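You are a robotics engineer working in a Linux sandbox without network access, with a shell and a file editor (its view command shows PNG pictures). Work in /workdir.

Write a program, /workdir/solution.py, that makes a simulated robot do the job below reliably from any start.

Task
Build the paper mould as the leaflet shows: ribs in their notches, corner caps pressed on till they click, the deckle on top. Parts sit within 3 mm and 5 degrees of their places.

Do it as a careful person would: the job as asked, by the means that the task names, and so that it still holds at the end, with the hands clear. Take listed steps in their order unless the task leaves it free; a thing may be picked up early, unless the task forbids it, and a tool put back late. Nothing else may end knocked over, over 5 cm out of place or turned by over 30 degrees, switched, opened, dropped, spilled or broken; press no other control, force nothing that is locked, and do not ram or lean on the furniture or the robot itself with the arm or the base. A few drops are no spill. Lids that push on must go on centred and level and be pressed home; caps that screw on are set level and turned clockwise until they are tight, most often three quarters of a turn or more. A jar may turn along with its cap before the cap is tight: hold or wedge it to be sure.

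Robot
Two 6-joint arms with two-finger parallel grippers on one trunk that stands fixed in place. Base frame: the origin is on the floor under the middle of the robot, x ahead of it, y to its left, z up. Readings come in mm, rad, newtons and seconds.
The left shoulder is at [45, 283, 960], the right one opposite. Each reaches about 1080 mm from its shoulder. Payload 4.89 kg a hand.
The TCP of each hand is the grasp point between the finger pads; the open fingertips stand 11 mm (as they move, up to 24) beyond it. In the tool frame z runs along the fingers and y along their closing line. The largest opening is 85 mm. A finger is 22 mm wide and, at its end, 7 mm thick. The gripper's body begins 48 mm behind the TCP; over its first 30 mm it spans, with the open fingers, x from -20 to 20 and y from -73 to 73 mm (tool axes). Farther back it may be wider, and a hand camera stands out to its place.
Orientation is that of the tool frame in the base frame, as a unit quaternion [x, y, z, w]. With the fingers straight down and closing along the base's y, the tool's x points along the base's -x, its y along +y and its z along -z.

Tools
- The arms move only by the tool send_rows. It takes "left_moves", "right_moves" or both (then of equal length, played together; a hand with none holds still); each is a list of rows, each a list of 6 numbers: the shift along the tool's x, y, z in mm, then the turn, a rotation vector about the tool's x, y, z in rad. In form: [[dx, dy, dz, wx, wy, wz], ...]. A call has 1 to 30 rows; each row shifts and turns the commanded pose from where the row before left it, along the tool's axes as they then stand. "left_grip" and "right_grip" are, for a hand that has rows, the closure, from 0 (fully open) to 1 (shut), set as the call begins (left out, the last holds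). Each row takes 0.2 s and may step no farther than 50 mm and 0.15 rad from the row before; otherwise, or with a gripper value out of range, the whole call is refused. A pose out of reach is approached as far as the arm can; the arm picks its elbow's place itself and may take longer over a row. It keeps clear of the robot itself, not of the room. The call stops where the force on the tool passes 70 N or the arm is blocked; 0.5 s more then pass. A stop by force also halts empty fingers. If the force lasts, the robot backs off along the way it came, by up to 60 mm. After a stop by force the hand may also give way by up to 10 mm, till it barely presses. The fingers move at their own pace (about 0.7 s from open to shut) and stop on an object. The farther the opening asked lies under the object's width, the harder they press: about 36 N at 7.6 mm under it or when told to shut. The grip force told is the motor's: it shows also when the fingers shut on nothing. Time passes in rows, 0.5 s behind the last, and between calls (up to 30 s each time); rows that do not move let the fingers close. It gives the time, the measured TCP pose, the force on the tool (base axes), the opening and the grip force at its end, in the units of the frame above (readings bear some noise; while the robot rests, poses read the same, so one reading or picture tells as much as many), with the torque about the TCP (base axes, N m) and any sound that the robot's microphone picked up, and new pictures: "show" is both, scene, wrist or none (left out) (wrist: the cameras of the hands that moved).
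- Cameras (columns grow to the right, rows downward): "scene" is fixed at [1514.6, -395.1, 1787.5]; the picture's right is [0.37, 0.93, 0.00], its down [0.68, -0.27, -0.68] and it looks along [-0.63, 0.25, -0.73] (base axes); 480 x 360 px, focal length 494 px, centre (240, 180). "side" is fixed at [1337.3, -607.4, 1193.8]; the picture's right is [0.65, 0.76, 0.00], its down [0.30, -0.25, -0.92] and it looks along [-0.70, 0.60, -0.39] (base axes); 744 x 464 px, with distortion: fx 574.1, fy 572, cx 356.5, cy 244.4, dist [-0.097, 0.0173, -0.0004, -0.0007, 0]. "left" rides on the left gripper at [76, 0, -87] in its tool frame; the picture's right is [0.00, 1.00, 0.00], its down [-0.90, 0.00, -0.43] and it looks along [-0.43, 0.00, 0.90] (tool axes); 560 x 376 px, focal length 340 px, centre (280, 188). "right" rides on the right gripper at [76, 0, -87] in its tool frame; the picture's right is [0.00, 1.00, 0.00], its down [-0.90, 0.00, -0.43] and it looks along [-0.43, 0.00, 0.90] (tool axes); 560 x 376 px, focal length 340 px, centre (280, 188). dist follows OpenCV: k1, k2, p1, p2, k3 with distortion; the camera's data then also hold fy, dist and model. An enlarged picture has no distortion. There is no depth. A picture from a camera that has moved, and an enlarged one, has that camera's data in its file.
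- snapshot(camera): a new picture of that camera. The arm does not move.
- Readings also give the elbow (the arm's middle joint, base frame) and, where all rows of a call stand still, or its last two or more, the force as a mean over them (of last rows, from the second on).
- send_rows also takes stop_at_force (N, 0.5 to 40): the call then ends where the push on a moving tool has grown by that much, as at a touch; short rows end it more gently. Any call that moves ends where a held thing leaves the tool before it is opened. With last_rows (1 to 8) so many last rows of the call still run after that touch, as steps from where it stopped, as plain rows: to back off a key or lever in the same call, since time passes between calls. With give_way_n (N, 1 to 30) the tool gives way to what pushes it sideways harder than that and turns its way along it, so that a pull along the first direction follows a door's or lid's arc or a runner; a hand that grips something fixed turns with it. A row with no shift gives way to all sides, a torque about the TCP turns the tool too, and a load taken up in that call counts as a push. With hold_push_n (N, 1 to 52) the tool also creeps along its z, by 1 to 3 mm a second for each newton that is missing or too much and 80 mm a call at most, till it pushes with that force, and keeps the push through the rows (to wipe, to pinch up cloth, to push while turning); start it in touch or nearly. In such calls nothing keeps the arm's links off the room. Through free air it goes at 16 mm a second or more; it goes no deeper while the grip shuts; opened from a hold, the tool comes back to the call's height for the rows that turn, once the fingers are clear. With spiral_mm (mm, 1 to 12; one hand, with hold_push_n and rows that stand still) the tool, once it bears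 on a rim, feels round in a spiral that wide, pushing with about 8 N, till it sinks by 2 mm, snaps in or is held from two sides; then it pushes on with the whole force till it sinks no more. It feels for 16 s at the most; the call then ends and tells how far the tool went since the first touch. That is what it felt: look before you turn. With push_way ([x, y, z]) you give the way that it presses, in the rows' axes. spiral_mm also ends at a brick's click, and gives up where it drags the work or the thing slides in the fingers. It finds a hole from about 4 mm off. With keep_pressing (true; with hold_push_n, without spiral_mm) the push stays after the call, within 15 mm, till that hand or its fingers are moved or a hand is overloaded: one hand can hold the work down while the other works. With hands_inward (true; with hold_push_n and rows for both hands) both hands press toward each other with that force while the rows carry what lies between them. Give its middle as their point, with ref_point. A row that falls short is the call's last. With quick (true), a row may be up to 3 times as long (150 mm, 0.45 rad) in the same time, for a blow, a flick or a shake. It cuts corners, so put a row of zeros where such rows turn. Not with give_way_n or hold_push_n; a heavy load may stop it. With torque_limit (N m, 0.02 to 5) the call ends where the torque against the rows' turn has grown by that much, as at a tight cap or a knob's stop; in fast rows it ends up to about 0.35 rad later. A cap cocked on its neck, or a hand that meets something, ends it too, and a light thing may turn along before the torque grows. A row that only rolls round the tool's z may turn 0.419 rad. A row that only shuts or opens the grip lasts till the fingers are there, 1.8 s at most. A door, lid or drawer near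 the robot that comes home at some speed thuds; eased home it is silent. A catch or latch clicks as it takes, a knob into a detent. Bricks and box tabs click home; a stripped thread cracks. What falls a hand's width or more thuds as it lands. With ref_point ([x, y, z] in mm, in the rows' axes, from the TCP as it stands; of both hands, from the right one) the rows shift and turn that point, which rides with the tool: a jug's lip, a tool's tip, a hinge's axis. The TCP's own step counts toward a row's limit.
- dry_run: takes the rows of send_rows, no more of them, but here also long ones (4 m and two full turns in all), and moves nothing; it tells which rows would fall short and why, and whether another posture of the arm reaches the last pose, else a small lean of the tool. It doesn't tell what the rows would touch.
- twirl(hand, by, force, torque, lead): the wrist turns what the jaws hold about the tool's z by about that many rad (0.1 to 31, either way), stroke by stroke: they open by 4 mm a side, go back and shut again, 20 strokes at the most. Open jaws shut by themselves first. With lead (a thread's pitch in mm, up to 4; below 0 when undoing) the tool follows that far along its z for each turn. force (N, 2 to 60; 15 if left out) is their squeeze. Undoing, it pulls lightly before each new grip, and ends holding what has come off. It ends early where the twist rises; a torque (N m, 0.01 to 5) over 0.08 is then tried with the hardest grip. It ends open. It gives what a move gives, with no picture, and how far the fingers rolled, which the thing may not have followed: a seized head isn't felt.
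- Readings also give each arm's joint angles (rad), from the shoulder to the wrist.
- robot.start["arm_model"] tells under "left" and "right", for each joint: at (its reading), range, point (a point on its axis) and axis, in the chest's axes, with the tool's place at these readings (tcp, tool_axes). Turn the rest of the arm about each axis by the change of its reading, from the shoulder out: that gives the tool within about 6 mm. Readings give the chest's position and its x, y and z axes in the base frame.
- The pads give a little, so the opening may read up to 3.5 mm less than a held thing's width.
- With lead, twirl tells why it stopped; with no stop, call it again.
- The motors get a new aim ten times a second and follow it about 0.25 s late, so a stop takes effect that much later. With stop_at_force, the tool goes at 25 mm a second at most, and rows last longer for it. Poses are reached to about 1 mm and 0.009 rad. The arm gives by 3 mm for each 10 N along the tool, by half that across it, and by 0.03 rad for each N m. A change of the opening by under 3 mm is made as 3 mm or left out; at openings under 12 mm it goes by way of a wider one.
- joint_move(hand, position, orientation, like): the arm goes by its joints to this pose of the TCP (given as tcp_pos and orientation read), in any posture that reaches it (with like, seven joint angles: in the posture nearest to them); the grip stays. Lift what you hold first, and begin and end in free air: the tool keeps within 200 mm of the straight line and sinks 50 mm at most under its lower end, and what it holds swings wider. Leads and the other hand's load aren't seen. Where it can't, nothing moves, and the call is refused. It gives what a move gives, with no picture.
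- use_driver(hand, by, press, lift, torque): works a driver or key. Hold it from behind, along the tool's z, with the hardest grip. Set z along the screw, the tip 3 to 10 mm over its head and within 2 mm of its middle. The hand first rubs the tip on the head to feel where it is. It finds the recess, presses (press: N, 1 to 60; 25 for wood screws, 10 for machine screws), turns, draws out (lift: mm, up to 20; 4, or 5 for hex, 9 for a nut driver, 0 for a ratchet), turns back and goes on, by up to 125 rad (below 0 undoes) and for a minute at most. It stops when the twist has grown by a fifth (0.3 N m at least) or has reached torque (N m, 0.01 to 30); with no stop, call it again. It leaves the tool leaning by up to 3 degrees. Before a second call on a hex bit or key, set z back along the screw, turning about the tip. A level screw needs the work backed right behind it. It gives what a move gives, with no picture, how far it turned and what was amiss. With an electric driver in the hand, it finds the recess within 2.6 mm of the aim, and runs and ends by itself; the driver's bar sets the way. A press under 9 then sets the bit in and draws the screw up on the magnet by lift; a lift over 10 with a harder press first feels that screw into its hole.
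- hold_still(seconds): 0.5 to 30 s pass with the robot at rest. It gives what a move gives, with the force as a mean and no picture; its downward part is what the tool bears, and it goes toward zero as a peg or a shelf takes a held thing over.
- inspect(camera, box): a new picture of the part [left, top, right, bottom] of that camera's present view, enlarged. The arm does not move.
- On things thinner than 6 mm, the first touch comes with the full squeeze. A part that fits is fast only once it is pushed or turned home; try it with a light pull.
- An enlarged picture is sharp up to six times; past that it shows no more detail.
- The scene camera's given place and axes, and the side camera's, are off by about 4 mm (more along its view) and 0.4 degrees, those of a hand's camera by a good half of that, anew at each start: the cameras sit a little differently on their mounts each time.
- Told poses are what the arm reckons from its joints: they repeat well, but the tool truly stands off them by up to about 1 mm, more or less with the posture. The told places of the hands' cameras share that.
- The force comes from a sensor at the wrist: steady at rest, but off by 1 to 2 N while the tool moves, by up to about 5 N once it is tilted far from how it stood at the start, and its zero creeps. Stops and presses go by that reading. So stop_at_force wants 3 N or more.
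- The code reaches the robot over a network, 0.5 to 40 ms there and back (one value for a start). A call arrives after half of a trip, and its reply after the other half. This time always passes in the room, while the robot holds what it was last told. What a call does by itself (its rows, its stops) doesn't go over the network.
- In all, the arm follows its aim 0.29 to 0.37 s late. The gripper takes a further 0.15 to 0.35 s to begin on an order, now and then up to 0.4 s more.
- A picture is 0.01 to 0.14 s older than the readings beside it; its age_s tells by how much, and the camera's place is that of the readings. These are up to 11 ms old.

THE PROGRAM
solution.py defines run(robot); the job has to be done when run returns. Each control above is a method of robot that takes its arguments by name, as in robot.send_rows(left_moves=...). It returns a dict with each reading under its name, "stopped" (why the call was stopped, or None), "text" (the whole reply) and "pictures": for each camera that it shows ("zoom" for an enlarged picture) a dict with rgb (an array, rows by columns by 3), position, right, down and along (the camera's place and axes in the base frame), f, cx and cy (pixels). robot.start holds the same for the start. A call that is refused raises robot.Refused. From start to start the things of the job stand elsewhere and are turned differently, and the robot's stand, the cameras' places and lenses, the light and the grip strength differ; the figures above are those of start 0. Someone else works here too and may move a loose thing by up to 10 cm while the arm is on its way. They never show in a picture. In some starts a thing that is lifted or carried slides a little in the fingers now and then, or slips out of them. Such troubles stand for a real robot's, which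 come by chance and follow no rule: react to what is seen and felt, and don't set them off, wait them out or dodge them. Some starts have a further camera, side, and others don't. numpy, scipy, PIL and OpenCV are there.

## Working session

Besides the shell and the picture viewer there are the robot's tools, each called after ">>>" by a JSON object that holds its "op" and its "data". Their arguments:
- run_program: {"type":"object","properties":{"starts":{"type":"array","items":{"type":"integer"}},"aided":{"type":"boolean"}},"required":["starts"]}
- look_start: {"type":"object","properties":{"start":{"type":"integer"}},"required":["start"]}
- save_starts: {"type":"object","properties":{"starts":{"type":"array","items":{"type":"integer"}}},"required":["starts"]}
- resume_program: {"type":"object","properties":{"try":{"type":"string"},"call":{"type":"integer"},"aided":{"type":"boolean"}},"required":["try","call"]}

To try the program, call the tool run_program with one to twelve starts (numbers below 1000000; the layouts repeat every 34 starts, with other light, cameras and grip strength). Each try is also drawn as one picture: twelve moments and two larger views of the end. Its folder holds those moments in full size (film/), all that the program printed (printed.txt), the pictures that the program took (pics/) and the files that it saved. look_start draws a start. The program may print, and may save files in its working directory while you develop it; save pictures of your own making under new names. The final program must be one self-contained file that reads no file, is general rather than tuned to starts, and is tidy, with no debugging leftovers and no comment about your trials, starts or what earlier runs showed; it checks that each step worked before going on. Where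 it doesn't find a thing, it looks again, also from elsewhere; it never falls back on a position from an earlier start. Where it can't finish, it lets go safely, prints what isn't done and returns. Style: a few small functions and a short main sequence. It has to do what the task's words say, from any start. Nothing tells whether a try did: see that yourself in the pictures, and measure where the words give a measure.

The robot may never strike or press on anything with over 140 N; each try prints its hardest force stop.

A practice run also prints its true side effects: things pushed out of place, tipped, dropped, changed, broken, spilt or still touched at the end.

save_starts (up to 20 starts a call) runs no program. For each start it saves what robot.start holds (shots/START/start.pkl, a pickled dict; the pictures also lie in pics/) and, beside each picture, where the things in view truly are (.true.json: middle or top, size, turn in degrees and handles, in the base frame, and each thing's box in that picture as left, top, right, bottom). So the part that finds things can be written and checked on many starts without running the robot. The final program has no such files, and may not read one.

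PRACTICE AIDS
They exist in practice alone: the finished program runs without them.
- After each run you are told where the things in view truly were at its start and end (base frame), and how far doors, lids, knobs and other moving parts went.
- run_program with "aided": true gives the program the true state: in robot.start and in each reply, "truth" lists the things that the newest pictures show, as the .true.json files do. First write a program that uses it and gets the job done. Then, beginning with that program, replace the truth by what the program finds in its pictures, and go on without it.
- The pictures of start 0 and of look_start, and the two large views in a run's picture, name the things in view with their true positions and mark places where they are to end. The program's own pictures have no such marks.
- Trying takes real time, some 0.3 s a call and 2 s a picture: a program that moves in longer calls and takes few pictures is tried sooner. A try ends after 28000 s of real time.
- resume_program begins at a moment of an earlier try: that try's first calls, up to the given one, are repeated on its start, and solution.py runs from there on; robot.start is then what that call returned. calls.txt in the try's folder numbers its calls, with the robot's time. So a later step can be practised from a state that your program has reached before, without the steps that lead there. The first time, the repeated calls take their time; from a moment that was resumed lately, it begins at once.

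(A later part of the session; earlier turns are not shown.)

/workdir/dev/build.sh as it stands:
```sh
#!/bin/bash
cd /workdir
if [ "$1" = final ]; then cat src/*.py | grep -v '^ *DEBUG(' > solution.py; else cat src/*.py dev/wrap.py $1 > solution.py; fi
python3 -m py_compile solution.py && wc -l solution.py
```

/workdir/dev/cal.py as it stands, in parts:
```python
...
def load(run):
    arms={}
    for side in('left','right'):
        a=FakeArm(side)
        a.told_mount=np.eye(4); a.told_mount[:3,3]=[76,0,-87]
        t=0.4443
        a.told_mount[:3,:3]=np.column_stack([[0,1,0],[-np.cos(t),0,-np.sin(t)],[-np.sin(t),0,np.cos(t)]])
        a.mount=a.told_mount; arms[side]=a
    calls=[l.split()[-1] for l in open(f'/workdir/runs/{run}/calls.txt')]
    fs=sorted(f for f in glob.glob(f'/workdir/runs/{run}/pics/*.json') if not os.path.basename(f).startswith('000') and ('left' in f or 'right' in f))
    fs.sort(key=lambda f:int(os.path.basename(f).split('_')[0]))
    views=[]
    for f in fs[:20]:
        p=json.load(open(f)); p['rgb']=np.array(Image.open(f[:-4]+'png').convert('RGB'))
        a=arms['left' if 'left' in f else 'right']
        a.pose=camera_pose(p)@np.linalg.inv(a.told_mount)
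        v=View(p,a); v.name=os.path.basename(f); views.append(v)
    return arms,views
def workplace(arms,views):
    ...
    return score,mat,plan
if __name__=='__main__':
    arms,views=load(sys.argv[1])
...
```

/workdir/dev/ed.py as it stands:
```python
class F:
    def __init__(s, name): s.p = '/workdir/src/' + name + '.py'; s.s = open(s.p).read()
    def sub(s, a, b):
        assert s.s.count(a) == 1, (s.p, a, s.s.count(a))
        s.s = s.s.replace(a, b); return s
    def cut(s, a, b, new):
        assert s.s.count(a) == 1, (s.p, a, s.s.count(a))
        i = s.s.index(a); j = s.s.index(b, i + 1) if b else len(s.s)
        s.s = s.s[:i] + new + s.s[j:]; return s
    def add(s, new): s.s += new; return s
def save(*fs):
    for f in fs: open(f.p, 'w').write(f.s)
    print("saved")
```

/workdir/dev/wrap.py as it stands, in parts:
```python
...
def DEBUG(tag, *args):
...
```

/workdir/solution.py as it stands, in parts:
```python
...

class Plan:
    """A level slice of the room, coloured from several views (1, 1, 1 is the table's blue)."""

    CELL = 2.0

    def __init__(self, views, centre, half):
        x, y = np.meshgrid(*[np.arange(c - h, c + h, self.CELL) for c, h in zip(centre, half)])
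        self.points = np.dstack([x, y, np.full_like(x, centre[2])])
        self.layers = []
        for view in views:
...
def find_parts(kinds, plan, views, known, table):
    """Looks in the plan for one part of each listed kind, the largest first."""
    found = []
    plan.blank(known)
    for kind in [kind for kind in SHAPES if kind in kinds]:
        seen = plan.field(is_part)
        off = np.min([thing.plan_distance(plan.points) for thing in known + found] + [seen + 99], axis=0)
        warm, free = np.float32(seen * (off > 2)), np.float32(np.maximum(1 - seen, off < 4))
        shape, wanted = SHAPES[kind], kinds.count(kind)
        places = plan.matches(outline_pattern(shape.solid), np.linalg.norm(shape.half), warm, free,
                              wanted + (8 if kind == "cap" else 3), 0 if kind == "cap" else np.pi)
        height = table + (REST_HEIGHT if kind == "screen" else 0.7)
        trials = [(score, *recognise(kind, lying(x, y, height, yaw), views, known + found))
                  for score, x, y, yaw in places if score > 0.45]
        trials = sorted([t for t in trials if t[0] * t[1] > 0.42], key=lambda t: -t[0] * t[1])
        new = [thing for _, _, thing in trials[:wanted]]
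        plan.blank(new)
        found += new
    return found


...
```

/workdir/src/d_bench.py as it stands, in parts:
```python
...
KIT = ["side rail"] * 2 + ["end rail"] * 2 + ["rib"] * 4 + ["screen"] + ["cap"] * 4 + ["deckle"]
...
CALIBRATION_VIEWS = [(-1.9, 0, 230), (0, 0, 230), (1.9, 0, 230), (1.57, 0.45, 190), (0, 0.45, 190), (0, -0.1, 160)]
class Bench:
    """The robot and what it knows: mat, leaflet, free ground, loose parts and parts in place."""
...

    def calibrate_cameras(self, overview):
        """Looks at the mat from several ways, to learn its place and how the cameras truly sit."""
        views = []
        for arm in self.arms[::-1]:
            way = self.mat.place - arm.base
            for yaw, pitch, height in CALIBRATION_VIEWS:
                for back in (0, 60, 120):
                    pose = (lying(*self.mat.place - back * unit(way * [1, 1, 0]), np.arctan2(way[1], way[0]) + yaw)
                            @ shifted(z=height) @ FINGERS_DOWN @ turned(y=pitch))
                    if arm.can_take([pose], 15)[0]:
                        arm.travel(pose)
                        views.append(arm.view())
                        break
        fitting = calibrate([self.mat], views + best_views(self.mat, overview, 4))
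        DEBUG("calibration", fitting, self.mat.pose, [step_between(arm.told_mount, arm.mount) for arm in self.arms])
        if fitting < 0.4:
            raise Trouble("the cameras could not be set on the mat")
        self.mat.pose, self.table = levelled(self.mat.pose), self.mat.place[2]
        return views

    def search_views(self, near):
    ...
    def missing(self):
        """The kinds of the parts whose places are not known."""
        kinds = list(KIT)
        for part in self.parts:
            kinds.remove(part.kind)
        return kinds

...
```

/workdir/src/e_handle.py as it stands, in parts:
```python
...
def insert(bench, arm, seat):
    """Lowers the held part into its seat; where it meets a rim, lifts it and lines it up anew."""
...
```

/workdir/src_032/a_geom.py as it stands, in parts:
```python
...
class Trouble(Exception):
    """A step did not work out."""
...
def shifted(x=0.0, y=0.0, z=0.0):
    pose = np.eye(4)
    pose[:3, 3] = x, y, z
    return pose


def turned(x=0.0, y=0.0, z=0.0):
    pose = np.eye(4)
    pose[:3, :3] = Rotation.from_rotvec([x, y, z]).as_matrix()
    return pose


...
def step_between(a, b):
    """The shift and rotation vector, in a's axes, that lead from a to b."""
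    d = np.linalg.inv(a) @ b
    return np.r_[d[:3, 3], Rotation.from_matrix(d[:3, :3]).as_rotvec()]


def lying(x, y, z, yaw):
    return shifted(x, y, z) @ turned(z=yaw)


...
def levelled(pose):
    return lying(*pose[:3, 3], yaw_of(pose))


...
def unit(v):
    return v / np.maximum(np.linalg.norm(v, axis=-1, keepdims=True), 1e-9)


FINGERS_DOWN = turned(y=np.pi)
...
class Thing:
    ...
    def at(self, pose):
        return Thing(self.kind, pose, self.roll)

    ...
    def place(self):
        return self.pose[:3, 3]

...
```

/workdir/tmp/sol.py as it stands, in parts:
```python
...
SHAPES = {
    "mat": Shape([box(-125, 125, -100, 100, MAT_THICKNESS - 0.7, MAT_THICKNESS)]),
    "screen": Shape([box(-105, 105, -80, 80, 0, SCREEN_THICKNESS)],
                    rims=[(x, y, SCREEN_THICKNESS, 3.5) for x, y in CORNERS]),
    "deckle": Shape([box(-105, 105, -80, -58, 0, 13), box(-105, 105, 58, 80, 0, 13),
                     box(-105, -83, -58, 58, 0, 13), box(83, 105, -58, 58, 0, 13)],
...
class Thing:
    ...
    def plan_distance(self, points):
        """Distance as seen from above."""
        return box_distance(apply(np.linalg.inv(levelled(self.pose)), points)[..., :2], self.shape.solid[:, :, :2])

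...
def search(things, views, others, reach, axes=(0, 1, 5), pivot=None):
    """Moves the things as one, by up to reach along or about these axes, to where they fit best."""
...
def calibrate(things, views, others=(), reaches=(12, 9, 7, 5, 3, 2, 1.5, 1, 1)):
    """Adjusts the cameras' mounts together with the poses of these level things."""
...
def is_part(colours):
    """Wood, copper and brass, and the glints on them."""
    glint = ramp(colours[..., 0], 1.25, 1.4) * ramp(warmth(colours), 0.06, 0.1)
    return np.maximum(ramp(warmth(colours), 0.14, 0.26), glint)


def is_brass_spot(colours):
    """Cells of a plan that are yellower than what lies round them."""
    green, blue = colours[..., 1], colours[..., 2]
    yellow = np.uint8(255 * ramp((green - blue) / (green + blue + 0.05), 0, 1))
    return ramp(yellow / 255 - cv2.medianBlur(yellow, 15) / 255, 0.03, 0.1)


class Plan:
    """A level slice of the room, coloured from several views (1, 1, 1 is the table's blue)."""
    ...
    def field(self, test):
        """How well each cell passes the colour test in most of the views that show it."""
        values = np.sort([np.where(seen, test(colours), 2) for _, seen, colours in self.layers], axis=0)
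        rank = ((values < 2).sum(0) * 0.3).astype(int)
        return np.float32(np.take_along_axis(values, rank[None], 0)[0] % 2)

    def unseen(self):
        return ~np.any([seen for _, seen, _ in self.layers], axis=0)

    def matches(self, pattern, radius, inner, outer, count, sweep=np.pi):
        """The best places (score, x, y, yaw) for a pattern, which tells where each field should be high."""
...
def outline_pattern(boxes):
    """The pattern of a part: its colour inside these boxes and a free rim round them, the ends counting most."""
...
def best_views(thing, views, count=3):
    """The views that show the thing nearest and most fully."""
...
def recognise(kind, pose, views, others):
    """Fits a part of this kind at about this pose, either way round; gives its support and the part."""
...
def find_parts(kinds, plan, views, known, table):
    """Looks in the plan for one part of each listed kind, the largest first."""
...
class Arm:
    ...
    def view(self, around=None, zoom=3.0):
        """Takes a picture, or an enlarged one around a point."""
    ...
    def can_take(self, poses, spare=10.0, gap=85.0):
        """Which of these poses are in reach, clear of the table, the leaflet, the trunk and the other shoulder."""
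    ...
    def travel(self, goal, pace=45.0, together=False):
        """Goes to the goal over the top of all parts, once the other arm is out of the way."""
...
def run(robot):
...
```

```bash
cd /workdir/dev && python3 - <<'EOF'
from ed import *
e=F('d_bench')
e.sub('''    def calibrate_cameras(self, overview):
        """Looks at the mat from several ways, to learn its place and how the cameras truly sit."""
        views = []
        for arm in self.arms[::-1]:
            way = self.mat.place - arm.base
            for yaw, pitch, height in CALIBRATION_VIEWS:
                for back in (0, 60, 120):
                    pose = (lying(*self.mat.place - back * unit(way * [1, 1, 0]), np.arctan2(way[1], way[0]) + yaw)
                            @ shifted(z=height) @ FINGERS_DOWN @ turned(y=pitch))
                    if arm.can_take([pose], 15)[0]:
                        arm.travel(pose)
                        views.append(arm.view())
                        break
        fitting = calibrate([self.mat], views + best_views(self.mat, overview, 4))
        DEBUG("calibration", fitting, self.mat.pose, [step_between(arm.told_mount, arm.mount) for arm in self.arms])
        if fitting < 0.4:
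            raise Trouble("the cameras could not be set on the mat")
        self.mat.pose, self.table = levelled(self.mat.pose), self.mat.place[2]
        return views
''','''    def mat_views(self, twist):
        """Views of the mat by both arms from several ways, all turned by twist."""
        views = []
        for arm in self.arms[::-1]:
            way = unit((self.mat.place - arm.base) * [1, 1, 0])
            for yaw, pitch, height in CALIBRATION_VIEWS:
                for back in (0, 60, 120):
                    pose = (lying(*self.mat.place - back * way, np.arctan2(way[1], way[0]) + yaw + twist)
                            @ shifted(z=height) @ FINGERS_DOWN @ turned(y=pitch))
                    if arm.can_take([pose], 15)[0]:
                        arm.travel(pose)
                        views.append(arm.view())
                        break
        return views

    def fit_mat(self, views):
        """Fits the mat and the cameras' mounts from several first guesses, as parts may hide its edges."""
        trials = []
        for x, y in itertools.product((0, -8, 8), repeat=2):
            mat = self.mat.at(self.mat.pose @ shifted(x, y))
            for arm in self.arms:
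                arm.mount = arm.told_mount
            trials.append((calibrate([mat], views), mat, [arm.mount for arm in self.arms]))
        fitting, self.mat, mounts = max(trials, key=lambda trial: trial[0])
        for arm, mount in zip(self.arms, mounts):
            arm.mount = mount
        self.mat.pose = levelled(self.mat.pose)
        DEBUG("calibration", fitting, self.mat.pose, [step_between(arm.told_mount, arm.mount) for arm in self.arms])
        return fitting

    def calibrate_cameras(self, overview):
        """Looks at the mat from several ways, to learn its place and how the cameras truly sit."""
        views = []
        for twist, enough in ((0, 0.55), (-0.6, 0.4)):
            views += self.mat_views(twist)
            if self.fit_mat(views + best_views(self.mat, overview, 4)) > enough:
                self.table = self.mat.place[2]
                return views
        raise Trouble("the cameras could not be set on the mat")
''')
save(e)
EOF
cd /workdir; grep -n "def unit" -A4 src/a_geom.py; grep -n "def levelled" -A5 src/a_geom.py; grep -n "def at" -A5 src/a_geom.py
cat > dev/p12.py <<'EOF'

# probe: force the second round of calibration views, then stop after the survey
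_fm = Bench.fit_mat
_c = [0]
def _fit_mat(self, views):
    f = _fm(self, views); _c[0] += 1
    print("fit", round(f, 2), self.mat.place.round(1), len(views))
    return 0.3 if _c[0] == 1 else f
Bench.fit_mat = _fit_mat
_sv = Bench.survey
def _survey(self):
    _sv(self); print(len(self.loose), self.missing()); raise Trouble("probe over")
Bench.survey = _survey
EOF
dev/build.sh dev/p12.py; sed -n '/^def run/,$p' src/f_main.py
```

```text
saved
68:def unit(v):
69-    return v / np.maximum(np.linalg.norm(v, axis=-1, keepdims=True), 1e-9)
70-
71-
72-FINGERS_DOWN = turned(y=np.pi)
58:def levelled(pose):
59-    return lying(*pose[:3, 3], yaw_of(pose))
60-
61-
62-def apply(pose, points):
63-    """The points as moved by the pose, or by each of several poses."""
194:    def at(self, pose):
195-        return Thing(self.kind, pose, self.roll)
196-
197-    @property
198-    def shape(self):
199-        return SHAPES[self.kind].rolled(self.roll)
2127 solution.py
def run(robot):
    bench = Bench(robot)
    DEBUG("bench", bench)
    steps = leaflet_steps(bench)
    try:
        bench.survey()
        build(bench, steps)
    except (Trouble, robot.Refused) as trouble:
        print("Stopped:", trouble)
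    finally:
        withdraw(bench)
        undone = [name for name in steps if name not in bench.built]
        print("Not done: " + ", ".join(undone) if undone else "The mould is built.")
```

>>> {"op": "run_program", "data": {"starts": [210,134,199], "aided": true}}

```text
start 210: the program ran to its end; ended at 225 s after 133 calls; force stops 0; side effects: none; picture: runs/038_start210/film.png
truly, at the start (base frame, mm): labelled side rail middle [600.0, -49.0, 759.0], turned 0.0 degrees; plain side rail middle [606.0, 104.0, 759.0], turned -1.0 degrees; end rail middle [598.0, -153.0, 751.0], turned 72.0 degrees; end rail middle [382.0, -111.0, 751.0], turned 16.0 degrees; mould rib middle [783.0, -130.0, 747.0], turned -59.0 degrees; mould rib middle [784.0, -203.0, 747.0], turned 82.0 degrees; mould rib middle [944.0, -141.0, 747.0], turned 165.0 degrees; mould rib middle [889.0, -125.0, 747.0], turned 174.0 degrees; wire screen middle [371.0, 86.0, 757.0], turned 4.0 degrees; deckle frame middle [869.0, 62.0, 746.0], turned 8.0 degrees; corner cap middle [521.0, -7.0, 750.0], turned -82.0 degrees; corner cap middle [278.0, -106.0, 748.0], turned -161.0 degrees; corner cap middle [242.0, -56.0, 748.0], turned 65.0 degrees; corner cap middle [617.0, -89.0, 748.0], turned 130.0 degrees; mould leaflet middle [585.0, 321.0, 873.0], turned 9.0 degrees
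truly, at the end (base frame, mm): labelled side rail middle [600.0, -49.0, 759.0], turned 0.0 degrees; plain side rail middle [606.0, 104.0, 759.0], turned -1.0 degrees; end rail middle [598.0, -153.0, 751.0], turned 72.0 degrees; end rail middle [382.0, -111.0, 751.0], turned 16.0 degrees; mould rib middle [783.0, -130.0, 747.0], turned -59.0 degrees; mould rib middle [784.0, -203.0, 747.0], turned 82.0 degrees; mould rib middle [944.0, -141.0, 747.0], turned 165.0 degrees; mould rib middle [889.0, -125.0, 747.0], turned 174.0 degrees; wire screen middle [371.0, 86.0, 757.0], turned 4.0 degrees; deckle frame middle [869.0, 62.0, 746.0], turned 8.0 degrees; corner cap middle [521.0, -7.0, 750.0], turned -82.0 degrees; corner cap middle [278.0, -106.0, 748.0], turned -161.0 degrees; corner cap middle [242.0, -56.0, 748.0], turned 65.0 degrees; corner cap middle [617.0, -89.0, 748.0], turned 130.0 degrees; mould leaflet middle [585.0, 321.0, 873.0], turned 9.0 degrees
fit 0.84 [600.7  20.5 739.3] 16
fit 0.81 [600.7  20.6 739.3] 28
14 []
Stopped: probe over
Not done: labelled side rail, plain side rail, end rail 1, end rail 2, rib 1, rib 2, rib 3, rib 4, screen, cap 1, cap 2, cap 3, cap 4, deckle

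start 134: the program ran to its end; ended at 131 s after 76 calls; force stops 0; side effects: none; picture: runs/038_start134/film.png
truly, at the start (base frame, mm): labelled side rail middle [633.0, -83.0, 759.0], turned -178.0 degrees; plain side rail middle [714.0, -152.0, 757.0], turned -179.0 degrees; end rail middle [471.0, -123.0, 751.0], turned 6.0 degrees; end rail middle [687.0, 6.0, 753.0], turned -65.0 degrees; mould rib middle [1018.0, -133.0, 747.0], turned -7.0 degrees; mould rib middle [854.0, -69.0, 747.0], turned -67.0 degrees; mould rib middle [842.0, -207.0, 747.0], turned -106.0 degrees; mould rib middle [953.0, -121.0, 747.0], turned -13.0 degrees; wire screen middle [451.0, 87.0, 757.0], turned -6.0 degrees; deckle frame middle [937.0, 69.0, 746.0], turned 6.0 degrees; corner cap middle [311.0, -48.0, 748.0], turned 34.0 degrees; corner cap middle [411.0, -132.0, 748.0], turned -32.0 degrees; corner cap middle [419.0, -96.0, 748.0], turned -177.0 degrees; corner cap middle [345.0, -163.0, 748.0], turned 23.0 degrees; mould leaflet middle [763.0, 332.0, 873.0], turned 5.0 degrees
truly, at the end (base frame, mm): labelled side rail middle [633.0, -83.0, 759.0], turned -178.0 degrees; plain side rail middle [714.0, -152.0, 757.0], turned -179.0 degrees; end rail middle [471.0, -123.0, 751.0], turned 6.0 degrees; end rail middle [687.0, 6.0, 753.0], turned -65.0 degrees; mould rib middle [1018.0, -133.0, 747.0], turned -7.0 degrees; mould rib middle [854.0, -69.0, 747.0], turned -67.0 degrees; mould rib middle [842.0, -207.0, 747.0], turned -106.0 degrees; mould rib middle [953.0, -121.0, 747.0], turned -13.0 degrees; wire screen middle [451.0, 87.0, 757.0], turned -6.0 degrees; deckle frame middle [937.0, 69.0, 746.0], turned 6.0 degrees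; corner cap middle [311.0, -48.0, 748.0], turned 34.0 degrees; corner cap middle [411.0, -132.0, 748.0], turned -32.0 degrees; corner cap middle [419.0, -96.0, 748.0], turned -177.0 degrees; corner cap middle [345.0, -163.0, 748.0], turned 23.0 degrees
fit 0.68 [649.7  20.2 739.8] 16
fit 0.67 [649.7  20.1 739.4] 28
14 []
Stopped: probe over
Not done: labelled side rail, plain side rail, end rail 1, end rail 2, rib 1, rib 2, rib 3, rib 4, screen, cap 1, cap 2, cap 3, cap 4, deckle

start 199: the program ran to its end; ended at 160 s after 93 calls; force stops 0; side effects: none; picture: runs/038_start199/film.png
truly, at the start (base frame, mm): labelled side rail middle [600.0, -210.0, 757.0], turned 2.0 degrees; plain side rail middle [631.0, -256.0, 757.0], turned -177.0 degrees; end rail middle [531.0, -19.0, 753.0], turned -174.0 degrees; end rail middle [342.0, -298.0, 751.0], turned -87.0 degrees; mould rib middle [600.0, -145.0, 749.0], turned -104.0 degrees; mould rib middle [688.0, -298.0, 747.0], turned -87.0 degrees; mould rib middle [958.0, -246.0, 747.0], turned 90.0 degrees; mould rib middle [802.0, -196.0, 747.0], turned 38.0 degrees; wire screen middle [337.0, 1.0, 757.0], turned 3.0 degrees; deckle frame middle [895.0, 14.0, 746.0], turned 179.0 degrees; corner cap middle [361.0, -215.0, 748.0], turned 79.0 degrees; corner cap middle [454.0, -210.0, 748.0], turned -25.0 degrees; corner cap middle [268.0, -176.0, 748.0], turned 118.0 degrees; corner cap middle [329.0, -226.0, 748.0], turned 91.0 degrees; mould leaflet middle [681.0, 225.0, 873.0], turned -2.0 degrees
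truly, at the end (base frame, mm): labelled side rail middle [600.0, -210.0, 757.0], turned 2.0 degrees; plain side rail middle [631.0, -256.0, 757.0], turned -177.0 degrees; end rail middle [531.0, -19.0, 753.0], turned -174.0 degrees; end rail middle [342.0, -298.0, 751.0], turned -87.0 degrees; mould rib middle [600.0, -145.0, 749.0], turned -104.0 degrees; mould rib middle [688.0, -298.0, 747.0], turned -87.0 degrees; mould rib middle [958.0, -246.0, 747.0], turned 90.0 degrees; mould rib middle [802.0, -196.0, 747.0], turned 38.0 degrees; wire screen middle [337.0, 1.0, 757.0], turned 3.0 degrees; deckle frame middle [895.0, 14.0, 746.0], turned 179.0 degrees; corner cap middle [361.0, -215.0, 748.0], turned 79.0 degrees; corner cap middle [454.0, -210.0, 748.0], turned -25.0 degrees; corner cap middle [268.0, -176.0, 748.0], turned 118.0 degrees; corner cap middle [329.0, -226.0, 748.0], turned 91.0 degrees
fit 0.88 [598.2 -79.3 739.5] 16
fit 0.81 [598.2 -79.4 739.1] 28
14 []
Stopped: probe over
Not done: labelled side rail, plain side rail, end rail 1, end rail 2, rib 1, rib 2, rib 3, rib 4, screen, cap 1, cap 2, cap 3, cap 4, deckle
```

```bash
cd /workdir; for s in 210 199; do echo == $s; grep -E "trials|loose" runs/038_start$s/log.txt | cut -c1-520; done
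```

```text
== 210
#71 trials screen 0.93/0.93 0.68/0.38 0.67/0.42 0.62/0.50
#71 trials deckle 0.71/0.89 0.45/0.32
#71 trials side rail 0.90/0.91 0.75/0.82 0.59/0.26 0.49/0.48
#71 trials end rail 0.73/0.97 0.61/0.91
#71 trials rib 0.89/0.97 0.81/0.97 0.71/0.86 0.55/0.88
#71 trials cap 0.84/0.98 0.83/0.77 0.82/0.83 0.65/0.05 0.61/0.35 0.58/0.32 0.55/0.36 0.54/0.31 0.50/0.13 0.47/0.22 0.47/0.23
#88 trials cap 0.59/0.33 0.52/0.05 0.51/0.29 0.49/0.27 0.48/0.25
#110 trials cap 0.54/0.32 0.52/0.20 0.50/0.36 0.49/0.28
#128 trials cap 0.56/0.17 0.54/0.32 0.54/0.37 0.51/0.90 0.48/0.21
#128 loose (<screen [371.3  86.4 755.9] 4.4> <deckle [870.7  62.6 739.9] 7.8> <side rail [600.4 -49.3 741.7] -0.1> <side rail [606.7 105.6 740.9] -1.6> <end rail [ 598.9 -152.5  739.5] -18.3> <end rail [ 382.1 -109.7  739.7] -73.6> <rib [ 783.5 -130.1  740.7] 31.1> <rib [ 785.  -203.8  739. ] -7.9> <rib [ 889.4 -124.9  740.3] 84.4> <rib [ 945.4 -141.1  740.9] 74.6> <cap [617.3 -89.  739.9] -0.0> <cap [521.5  -6.7 740.2] 0.0> <cap [ 278.  -104.5  739.7] -0.0> <cap [243.1 -55.5 740.7] 0.0>) ()
== 199
#71 trials screen 0.95/0.74 0.68/0.19 0.67/0.16 0.62/0.36
#71 trials deckle 0.81/0.58
#71 trials side rail 0.80/0.62 0.72/0.38 0.70/0.58 0.61/0.39
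#71 trials end rail 0.79/0.80 0.77/0.80 0.61/0.40 0.57/0.34 0.51/0.18
#71 trials rib 0.89/0.85 0.87/0.71 0.85/0.69 0.72/0.91
#71 trials cap 0.86/0.53 0.85/0.54 0.83/0.52 0.69/0.47 0.50/0.37 0.50/0.39
#88 trials side rail 0.75/0.58
#88 trials cap 0.76/0.79 0.55/0.31 0.52/0.31
#88 loose (<screen [335.5   2.  755.5] 3.1> <deckle [893.6  12.7 740.8] -0.9> <side rail [ 598.4 -210.   739.7] 2.1> <end rail [ 340.2 -297.2  741.1] 3.5> <end rail [528.6 -17.9 740.9] -84.4> <rib [ 801.6 -196.4  738.9] -51.9> <rib [ 688.  -298.2  739.1] 2.8> <rib [ 956.5 -246.   739.2] -0.1> <rib [ 599.1 -146.2  740.3] -14.2> <cap [ 359.5 -215.2  739.7] 0.0> <cap [ 452.1 -210.1  739.7] -0.0> <cap [ 327.1 -225.3  739.7] 0.0> <side rail [ 629.7 -256.6  739.5] -177.7> <cap [ 266.8 -174.7  739.8] 0.0>) ()
```

```bash
cd /workdir; python3 - <<'EOF'
import glob,re,collections
rounds=collections.Counter()
late=[]
for f in sorted(glob.glob('runs/0[23]*/log.txt')):
    if int(f[5:8])<22: continue
    L=[]
    for l in open(f):
        if ' trials ' in l: L.append(l.strip())
        if ' loose ' in l: break
    n=len({l.split()[0] for l in L})
    rounds[n]+=1
    if n>=3: late.append((f,[l[:110] for l in L if l.split()[0]!=L[0].split()[0]]))
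print(rounds)
for f,L in late: print(f); print(*L,sep='\n')
EOF
cat > dev/capv.py <<'EOF'
import sys,pickle
sys.path.insert(0,'/workdir/dev')
from cal import *
arms,views=load('038_start210')
score,mat,plan=workplace(arms,views[:8])
calibrate([mat.at(lying(600,20,740,0))],views[8:])
plan=Plan(views,(330,-60,748),(150,150))
ims=[plan.field(is_part),plan.field(is_table),plan.field(is_brass_spot),plan.unseen()]
row=np.hstack([cv2.resize(np.uint8(255*np.float32(i)),None,fx=2,fy=2,interpolation=0) for i in ims])
cols=[np.uint8(np.clip(c*seen[...,None]*130,0,255))[...,::-1] for v,seen,c in plan.layers if seen[75,31]]
print([v.name for v,seen,c in plan.layers if seen[75,31]])
cols=(cols+[cols[0]*0]*4)[:4]
cv2.imwrite('/workdir/tmp/capv.png',np.vstack([cv2.cvtColor(row,cv2.COLOR_GRAY2BGR),np.hstack([cv2.resize(c,None,fx=2,fy=2,interpolation=0) for c in cols])]))
EOF
python3 dev/capv.py
```

```text
Counter({1: 88, 2: 18, 3: 2, 4: 1})
runs/026_start7/log.txt
#62 trials cap 0.75/0.55 0.73/0.61
#84 trials cap 0.78/0.77
runs/034_start198/log.txt
#62 trials cap 0.74/0.64 0.56/0.59
#84 trials cap 0.69/0.83
runs/038_start210/log.txt
#88 trials cap 0.59/0.33 0.52/0.05 0.51/0.29 0.49/0.27 0.48/0.25
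#110 trials cap 0.54/0.32 0.52/0.20 0.50/0.36 0.49/0.28
#128 trials cap 0.56/0.17 0.54/0.32 0.54/0.37 0.51/0.90 0.48/0.21
['006_left.json', '017_right.json', '043_left.json']
```

View /workdir/tmp/capv.png

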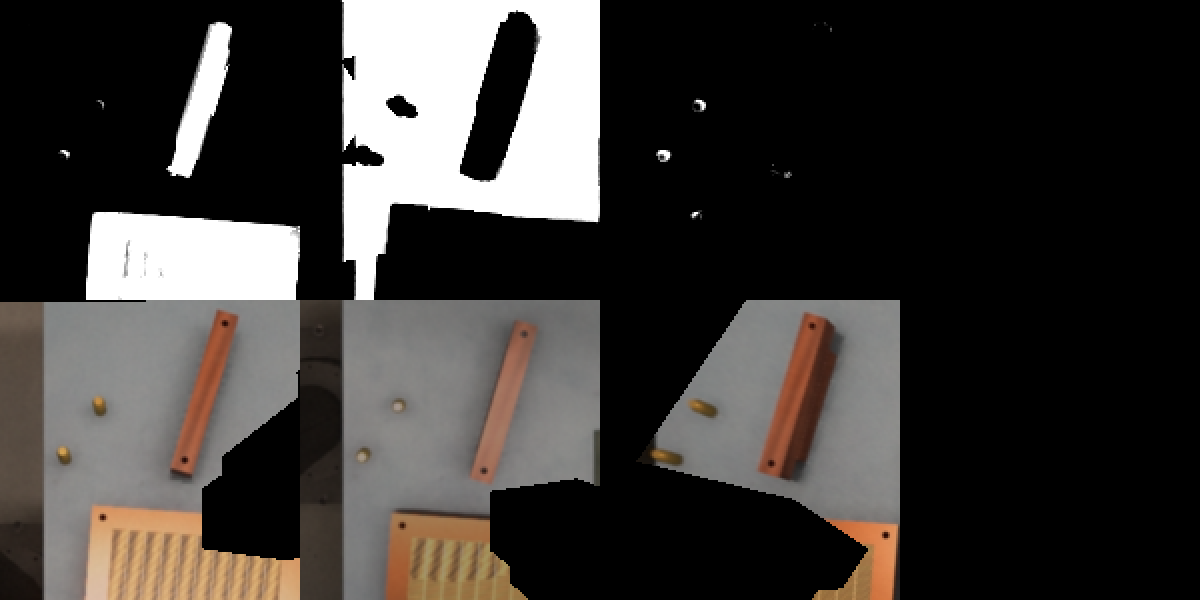

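```bash
cd /workdir; cat > dev/capt.py <<'EOF'
import sys,time,itertools,re,collections,pickle
sys.path.insert(0,'/workdir/dev')
from cal import *
import cal
truth={}
for f in sorted(glob.glob('/workdir/runs/0[23]*/log.txt')):
    s=int(re.search(r'start(\d+)',f)[1])
    for l in open(f):
        if ' loose ' in l:
            caps=[[float(v) for v in m.split()[:2]] for m in re.findall(r'<cap \[([^\]]*)\]',l)]
            if len(caps)==4: truth[s%34]=np.array(caps)
            break
def one(run):
    try:
        arms,views=load(run)
        if len(views)<20: return None
        T=truth.get(int(run.split('start')[1])%34)
        if T is None: return None
        score,mat,plan=workplace(arms,views[:8])
        vs=views[8:]+best_views(mat,views[:8],4)
        search([mat],vs,(),15.0); calibrate([mat],vs); table=mat.place[2]
        plan = Plan(views, (*mat.place[:2] + (40, 20), table + 8), (500, 340))
        found=find_parts([k for k in KIT if k!='cap'],plan,views,[],table)
        out={}
        tests={'part':lambda:plan.field(is_part),'both':lambda:plan.field(lambda c:np.maximum(is_part(c),is_brass_spot(c))),'spot':lambda:plan.field(is_brass_spot)}
        for name,t in tests.items():
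            seen=t()
            off = np.min([thing.plan_distance(plan.points) for thing in found] + [seen + 99], axis=0)
            warm, free = np.float32(seen * (off > 2)), np.float32(np.maximum(1 - seen, off < 4))
            shape=SHAPES['cap']
            places = plan.matches(outline_pattern(shape.solid), np.linalg.norm(shape.half), warm, free,12,0)
            tr=[(score,*recognise('cap',lying(x,y,table+.7,yaw),views,found)) for score,x,y,yaw in places if score>0.3]
            out[name]=[(float(s),f,float(np.linalg.norm(T-t.place[:2],axis=1).min()),t.place[:2].round()) for s,f,t in tr]
        return run,len(found),out
    except Exception as e: print(run,repr(e)); return None
if __name__=='__main__':
    from multiprocessing import Pool
    print(len(truth))
    runs=[os.path.basename(r) for pat in sys.argv[1:] for r in sorted(glob.glob('/workdir/runs/'+pat))]
    with Pool(2) as p: res=[r for r in p.imap(one,runs) if r]
    pickle.dump(res,open('/workdir/tmp/capt.pkl','wb')); print(len(res))
EOF
OMP_NUM_THREADS=1 OPENBLAS_NUM_THREADS=1 timeout 1500 python3 dev/capt.py '02[6-9]_*' '03[0236]*' 2>&1 | tail
```

```text
Still running in the background as job /tmp/bash_jobs.1000/53e312eafeea (pid 14044).
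```

```bash
cd /workdir; cat /tmp/bash_jobs.1000/53e312eafeea/stdout; python3 - <<'EOF'
import pickle,numpy as np
res=pickle.load(open('tmp/capt.pkl','rb'))
for name in('part','both','spot'):
    good=bad=0; fails=[]; worst=[]
    for run,n,out in res:
        tr=sorted([t for t in out[name] if t[0]>0.45 and t[0]*t[1]>0.42],key=lambda t:-t[0]*t[1])[:4]
        good+=sum(t[2]<6 for t in tr); bad+=sum(t[2]>=6 for t in tr)
        if sum(t[2]<6 for t in tr)<4: fails.append((run[4:].replace('start',''),n,sum(t[2]<6 for t in tr),sum(t[2]>=6 for t in tr)))
        worst+=[(round(t[0]*t[1],2),round(t[0],2),round(t[1],2),n,round(t[2]),run) for t in out[name] if t[2]>=6 and n==10]
    print(name,good,bad,4*len(res),fails); print(sorted(worst,reverse=True)[:6])
print([o for r,n,o in res if r=='036_start210'])
EOF
```

```text
34
89
part 335 0 356 [('13', 10, 3, 0), ('7', 10, 3, 0), ('138', 10, 3, 0), ('142', 10, 3, 0), ('143', 10, 3, 0), ('144', 10, 3, 0), ('186', 10, 2, 0), ('172', 10, 3, 0), ('178', 10, 3, 0), ('183', 10, 3, 0), ('189', 8, 2, 0), ('198', 10, 3, 0), ('199', 10, 2, 0), ('208', 10, 3, 0), ('210', 8, 2, 0), ('211', 10, 3, 0), ('212', 10, 3, 0)]
[(0.32, 0.72, 0.44, 10, 508, '032_start177'), (0.3, 0.61, 0.49, 10, 702, '029_start156'), (0.28, 0.43, 0.65, 10, 441, '030_start175'), (0.27, 0.66, 0.41, 10, 229, '027_start144'), (0.27, 0.5, 0.54, 10, 228, '030_start170'), (0.26, 0.49, 0.52, 10, 229, '032_start178')]
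both 350 0 356 [('138', 10, 3, 0), ('186', 10, 3, 0), ('189', 8, 3, 0), ('199', 10, 2, 0), ('212', 10, 3, 0)]
[(0.35, 0.58, 0.6, 10, 620, '030_start173'), (0.35, 0.53, 0.67, 10, 708, '026_start38'), (0.33, 0.7, 0.47, 10, 634, '033_start194'), (0.32, 0.6, 0.53, 10, 679, '029_start166'), (0.32, 0.57, 0.56, 10, 664, '026_start2'), (0.32, 0.55, 0.59, 10, 811, '029_start156')]
spot 345 1 356 [('7', 10, 3, 0), ('138', 10, 3, 0), ('143', 10, 3, 0), ('144', 10, 3, 0), ('186', 10, 3, 0), ('185', 10, 3, 0), ('189', 8, 3, 0), ('190', 10, 3, 1), ('199', 10, 2, 0), ('212', 10, 3, 0)]
[(0.52, 0.71, 0.73, 10, 780, '033_start190'), (0.5, 0.68, 0.73, 10, 523, '030_start175'), (0.47, 0.73, 0.65, 10, 463, '030_start169'), (0.44, 0.75, 0.59, 10, 527, '028_start148'), (0.41, 0.71, 0.58, 10, 333, '030_start170'), (0.41, 0.56, 0.72, 10, 616, '029_start156')]
[{'part': [(0.829109787940979, 0.8235294117647058, 0.4991574597387681, array([521.,  -6.])), (0.7451203465461731, 0.25, 335.0256658880169, array([ 951., -123.])), (0.6823169589042664, 0.9425287356321839, 0.30316273420653705, array([617., -89.])), (0.5950452089309692, 0.3508771929824561, 235.58024896291752, array([ 821., -208.])), (0.5662351846694946, 0.417910447761194, 148.23686196441614, array([ 722., -194.])), (0.556865394115448, 0.3018867924528302, 449.23567397143603, array([1066., -119.])), (0.5535421967506409, 0.3076923076923077, 513.6181668829864, array([1128.,  -39.])), (0.5249138474464417, 0.3611111111111111, 451.06045160729445, array([1066., -139.])), (0.4925527572631836, 0.23214285714285715, 342.9746788876593, array([960., -90.])), (0.4887889623641968, 0.16666666666666666, 490.5621807918765, array([1063.,  115.])), (0.4694947302341461, 0.1320754716981132, 420.4919617006537, array([789., 318.])), (0.46342456340789795, 0.18867924528301888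, 466.8862383703243, array([1067.,   36.]))], 'both': [(0.881384551525116, 0.9540229885057471, 0.30827325916530607, array([618., -89.])), (0.8567625284194946, 0.8235294117647058, 0.4991574597387681, array([521.,  -6.])), (0.7856045961380005, 0.25, 335.0256658880169, array([ 951., -123.])), (0.7314301133155823, 0.417910447761194, 148.23686196441614, array([ 722., -194.])), (0.719704806804657, 0.3469387755102041, 330.55548638231613, array([ 929., -200.])), (0.7058688998222351, 0.8888888888888888, 0.249160005005311, array([243., -55.])), (0.5514790415763855, 0.3018867924528302, 449.23567397143603, array([1066., -119.])), (0.5476911664009094, 0.38461538461538464, 513.1856704077044, array([1128.,  -38.])), (0.5267397165298462, 0.42105263157894735, 238.95933630303495, array([ 824., -208.])), (0.5201190710067749, 0.3611111111111111, 451.06045160729445, array([1066., -139.])), (0.5186185240745544, 0.3898305084745763, 172.61139519455907, array([ 752., -197.])), (0.5153422951698303, 0.8518518518518519, 0.7399347123428284, array([ 278., -105.]))], 'spot': [(0.881384551525116, 0.9540229885057471, 0.30827325916530607, array([618., -89.])), (0.8286383152008057, 0.417910447761194, 148.23686196441614, array([ 722., -194.])), (0.7053878903388977, 0.8888888888888888, 0.249160005005311, array([243., -55.])), (0.6941789388656616, 0.24074074074074073, 459.1153277314302, array([1065.,   14.])), (0.6089370846748352, 0.5263157894736842, 374.1618220107718, array([441., 359.])), (0.6062017679214478, 0.8235294117647058, 0.4991574597387681, array([521.,  -6.])), (0.59245765209198, 0.22641509433962265, 466.4215635306842, array([1067.,   36.])), (0.5911657214164734, 0.3469387755102041, 330.55548638231613, array([ 929., -200.])), (0.5147989392280579, 0.8518518518518519, 0.7399347123428284, array([ 278.,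 -105.])), (0.4278313219547272, 0.2708333333333333, 331.64121240907946, array([443., 316.])), (0.42086073756217957, 0.375, 344.86859300818037, array([962., -80.])), (0.4151970148086548, 0.3333333333333333, 330.01197536367835, array([ 932., -189.]))]}]
```

```bash
cd /workdir/dev && python3 - <<'EOF'
from ed import *
e=F('b_gfind')
e.sub('''class Plan:
''','''def is_cap(colours):
    """The colour of a part, or a small brass spot, which still shows where glare has paled the cap's top."""
    return np.maximum(is_part(colours), is_brass_spot(colours))


class Plan:
''')
e.sub('''        seen = plan.field(is_part)
        off =''','''        seen = plan.field(is_cap if kind == "cap" else is_part)
        off =''')
save(e)
EOF
cd /workdir; dev/build.sh final; python3 dev/lint.py | head -4; cp solution.py tmp/final_039.py; diff tmp/final_033.py solution.py | head -100
```

```text
saved
2029 solution.py
unused def run
199 [(33, 'lay_screen'), (31, 'hand_over'), (28, 'push_screen_back'), (26, 'leaflet_steps'), (25, 'calibrate'), (24, 'posture'), (24, 'plan_hand_over'), (22, 'measure'), (22, 'do_step'), (21, 'grips'), (21, 'free_spots'), (21, 'fit_in')]
120 0 0
['            print(f"{failed}: {trouble}")', '        print("The arms are not parked:", trouble)', '        print("Stopped:", trouble)', '        print("Not done: " + ", ".join(undone) if undone else "The mould is built.")']
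485a486,490
> def is_cap(colours):
>     """The colour of a part, or a small brass spot, which still shows where glare has paled the cap's top."""
>     return np.maximum(is_part(colours), is_brass_spot(colours))
> 
> 
585c590
<         seen = plan.field(is_part)
---
>         seen = plan.field(is_cap if kind == "cap" else is_part)
959,960c964,965
<     def calibrate_cameras(self, overview):
<         """Looks at the mat from several ways, to learn its place and how the cameras truly sit."""
---
>     def mat_views(self, twist):
>         """Views of the mat by both arms from several ways, all turned by twist."""
963c968
<             way = self.mat.place - arm.base
---
>             way = unit((self.mat.place - arm.base) * [1, 1, 0])
966c971
<                     pose = (lying(*self.mat.place - back * unit(way * [1, 1, 0]), np.arctan2(way[1], way[0]) + yaw)
---
>                     pose = (lying(*self.mat.place - back * way, np.arctan2(way[1], way[0]) + yaw + twist)
972,975d976
<         fitting = calibrate([self.mat], views + best_views(self.mat, overview, 4))
<         if fitting < 0.4:
<             raise Trouble("the cameras could not be set on the mat")
<         self.mat.pose, self.table = levelled(self.mat.pose), self.mat.place[2]
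977a979,1002
>     def fit_mat(self, views):
>         """Fits the mat and the cameras' mounts from several first guesses, as parts may hide its edges."""
>         trials = []
>         for x, y in itertools.product((0, -8, 8), repeat=2):
>             mat = self.mat.at(self.mat.pose @ shifted(x, y))
>             for arm in self.arms:
>                 arm.mount = arm.told_mount
>             trials.append((calibrate([mat], views), mat, [arm.mount for arm in self.arms]))
>         fitting, self.mat, mounts = max(trials, key=lambda trial: trial[0])
>         for arm, mount in zip(self.arms, mounts):
>             arm.mount = mount
>         self.mat.pose = levelled(self.mat.pose)
>         return fitting
> 
>     def calibrate_cameras(self, overview):
>         """Looks at the mat from several ways, to learn its place and how the cameras truly sit."""
>         views = []
>         for twist, enough in ((0, 0.55), (-0.6, 0.4)):
>             views += self.mat_views(twist)
>             if self.fit_mat(views + best_views(self.mat, overview, 4)) > enough:
>                 self.table = self.mat.place[2]
>                 return views
>         raise Trouble("the cameras could not be set on the mat")
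> 
1048a1074,1081
>     def check_direction(self, rail, view):
>         """Makes sure from close by that a side rail's notches open the way that was thought."""
>         reverse, others = rail.at(rail.pose @ turned(z=np.pi)), [part for part in self.parts if part is not rail]
>         fitting, reverse_fitting = (fit([way], [view], others, LYING_SPREAD) for way in (rail, reverse))
>         if reverse_fitting > max(fitting + 0.03, 0.6):
>             rail.pose = reverse.pose
>             raise Trouble("a side rail lies the other way round")
> 
1058c1091
<                 fit([rail], [view], self.parts, LYING_SPREAD)
---
>                 self.check_direction(rail, view)
1166a1200,1201
>     if thing.kind == "side rail":
>         bench.check_direction(thing, view)
```

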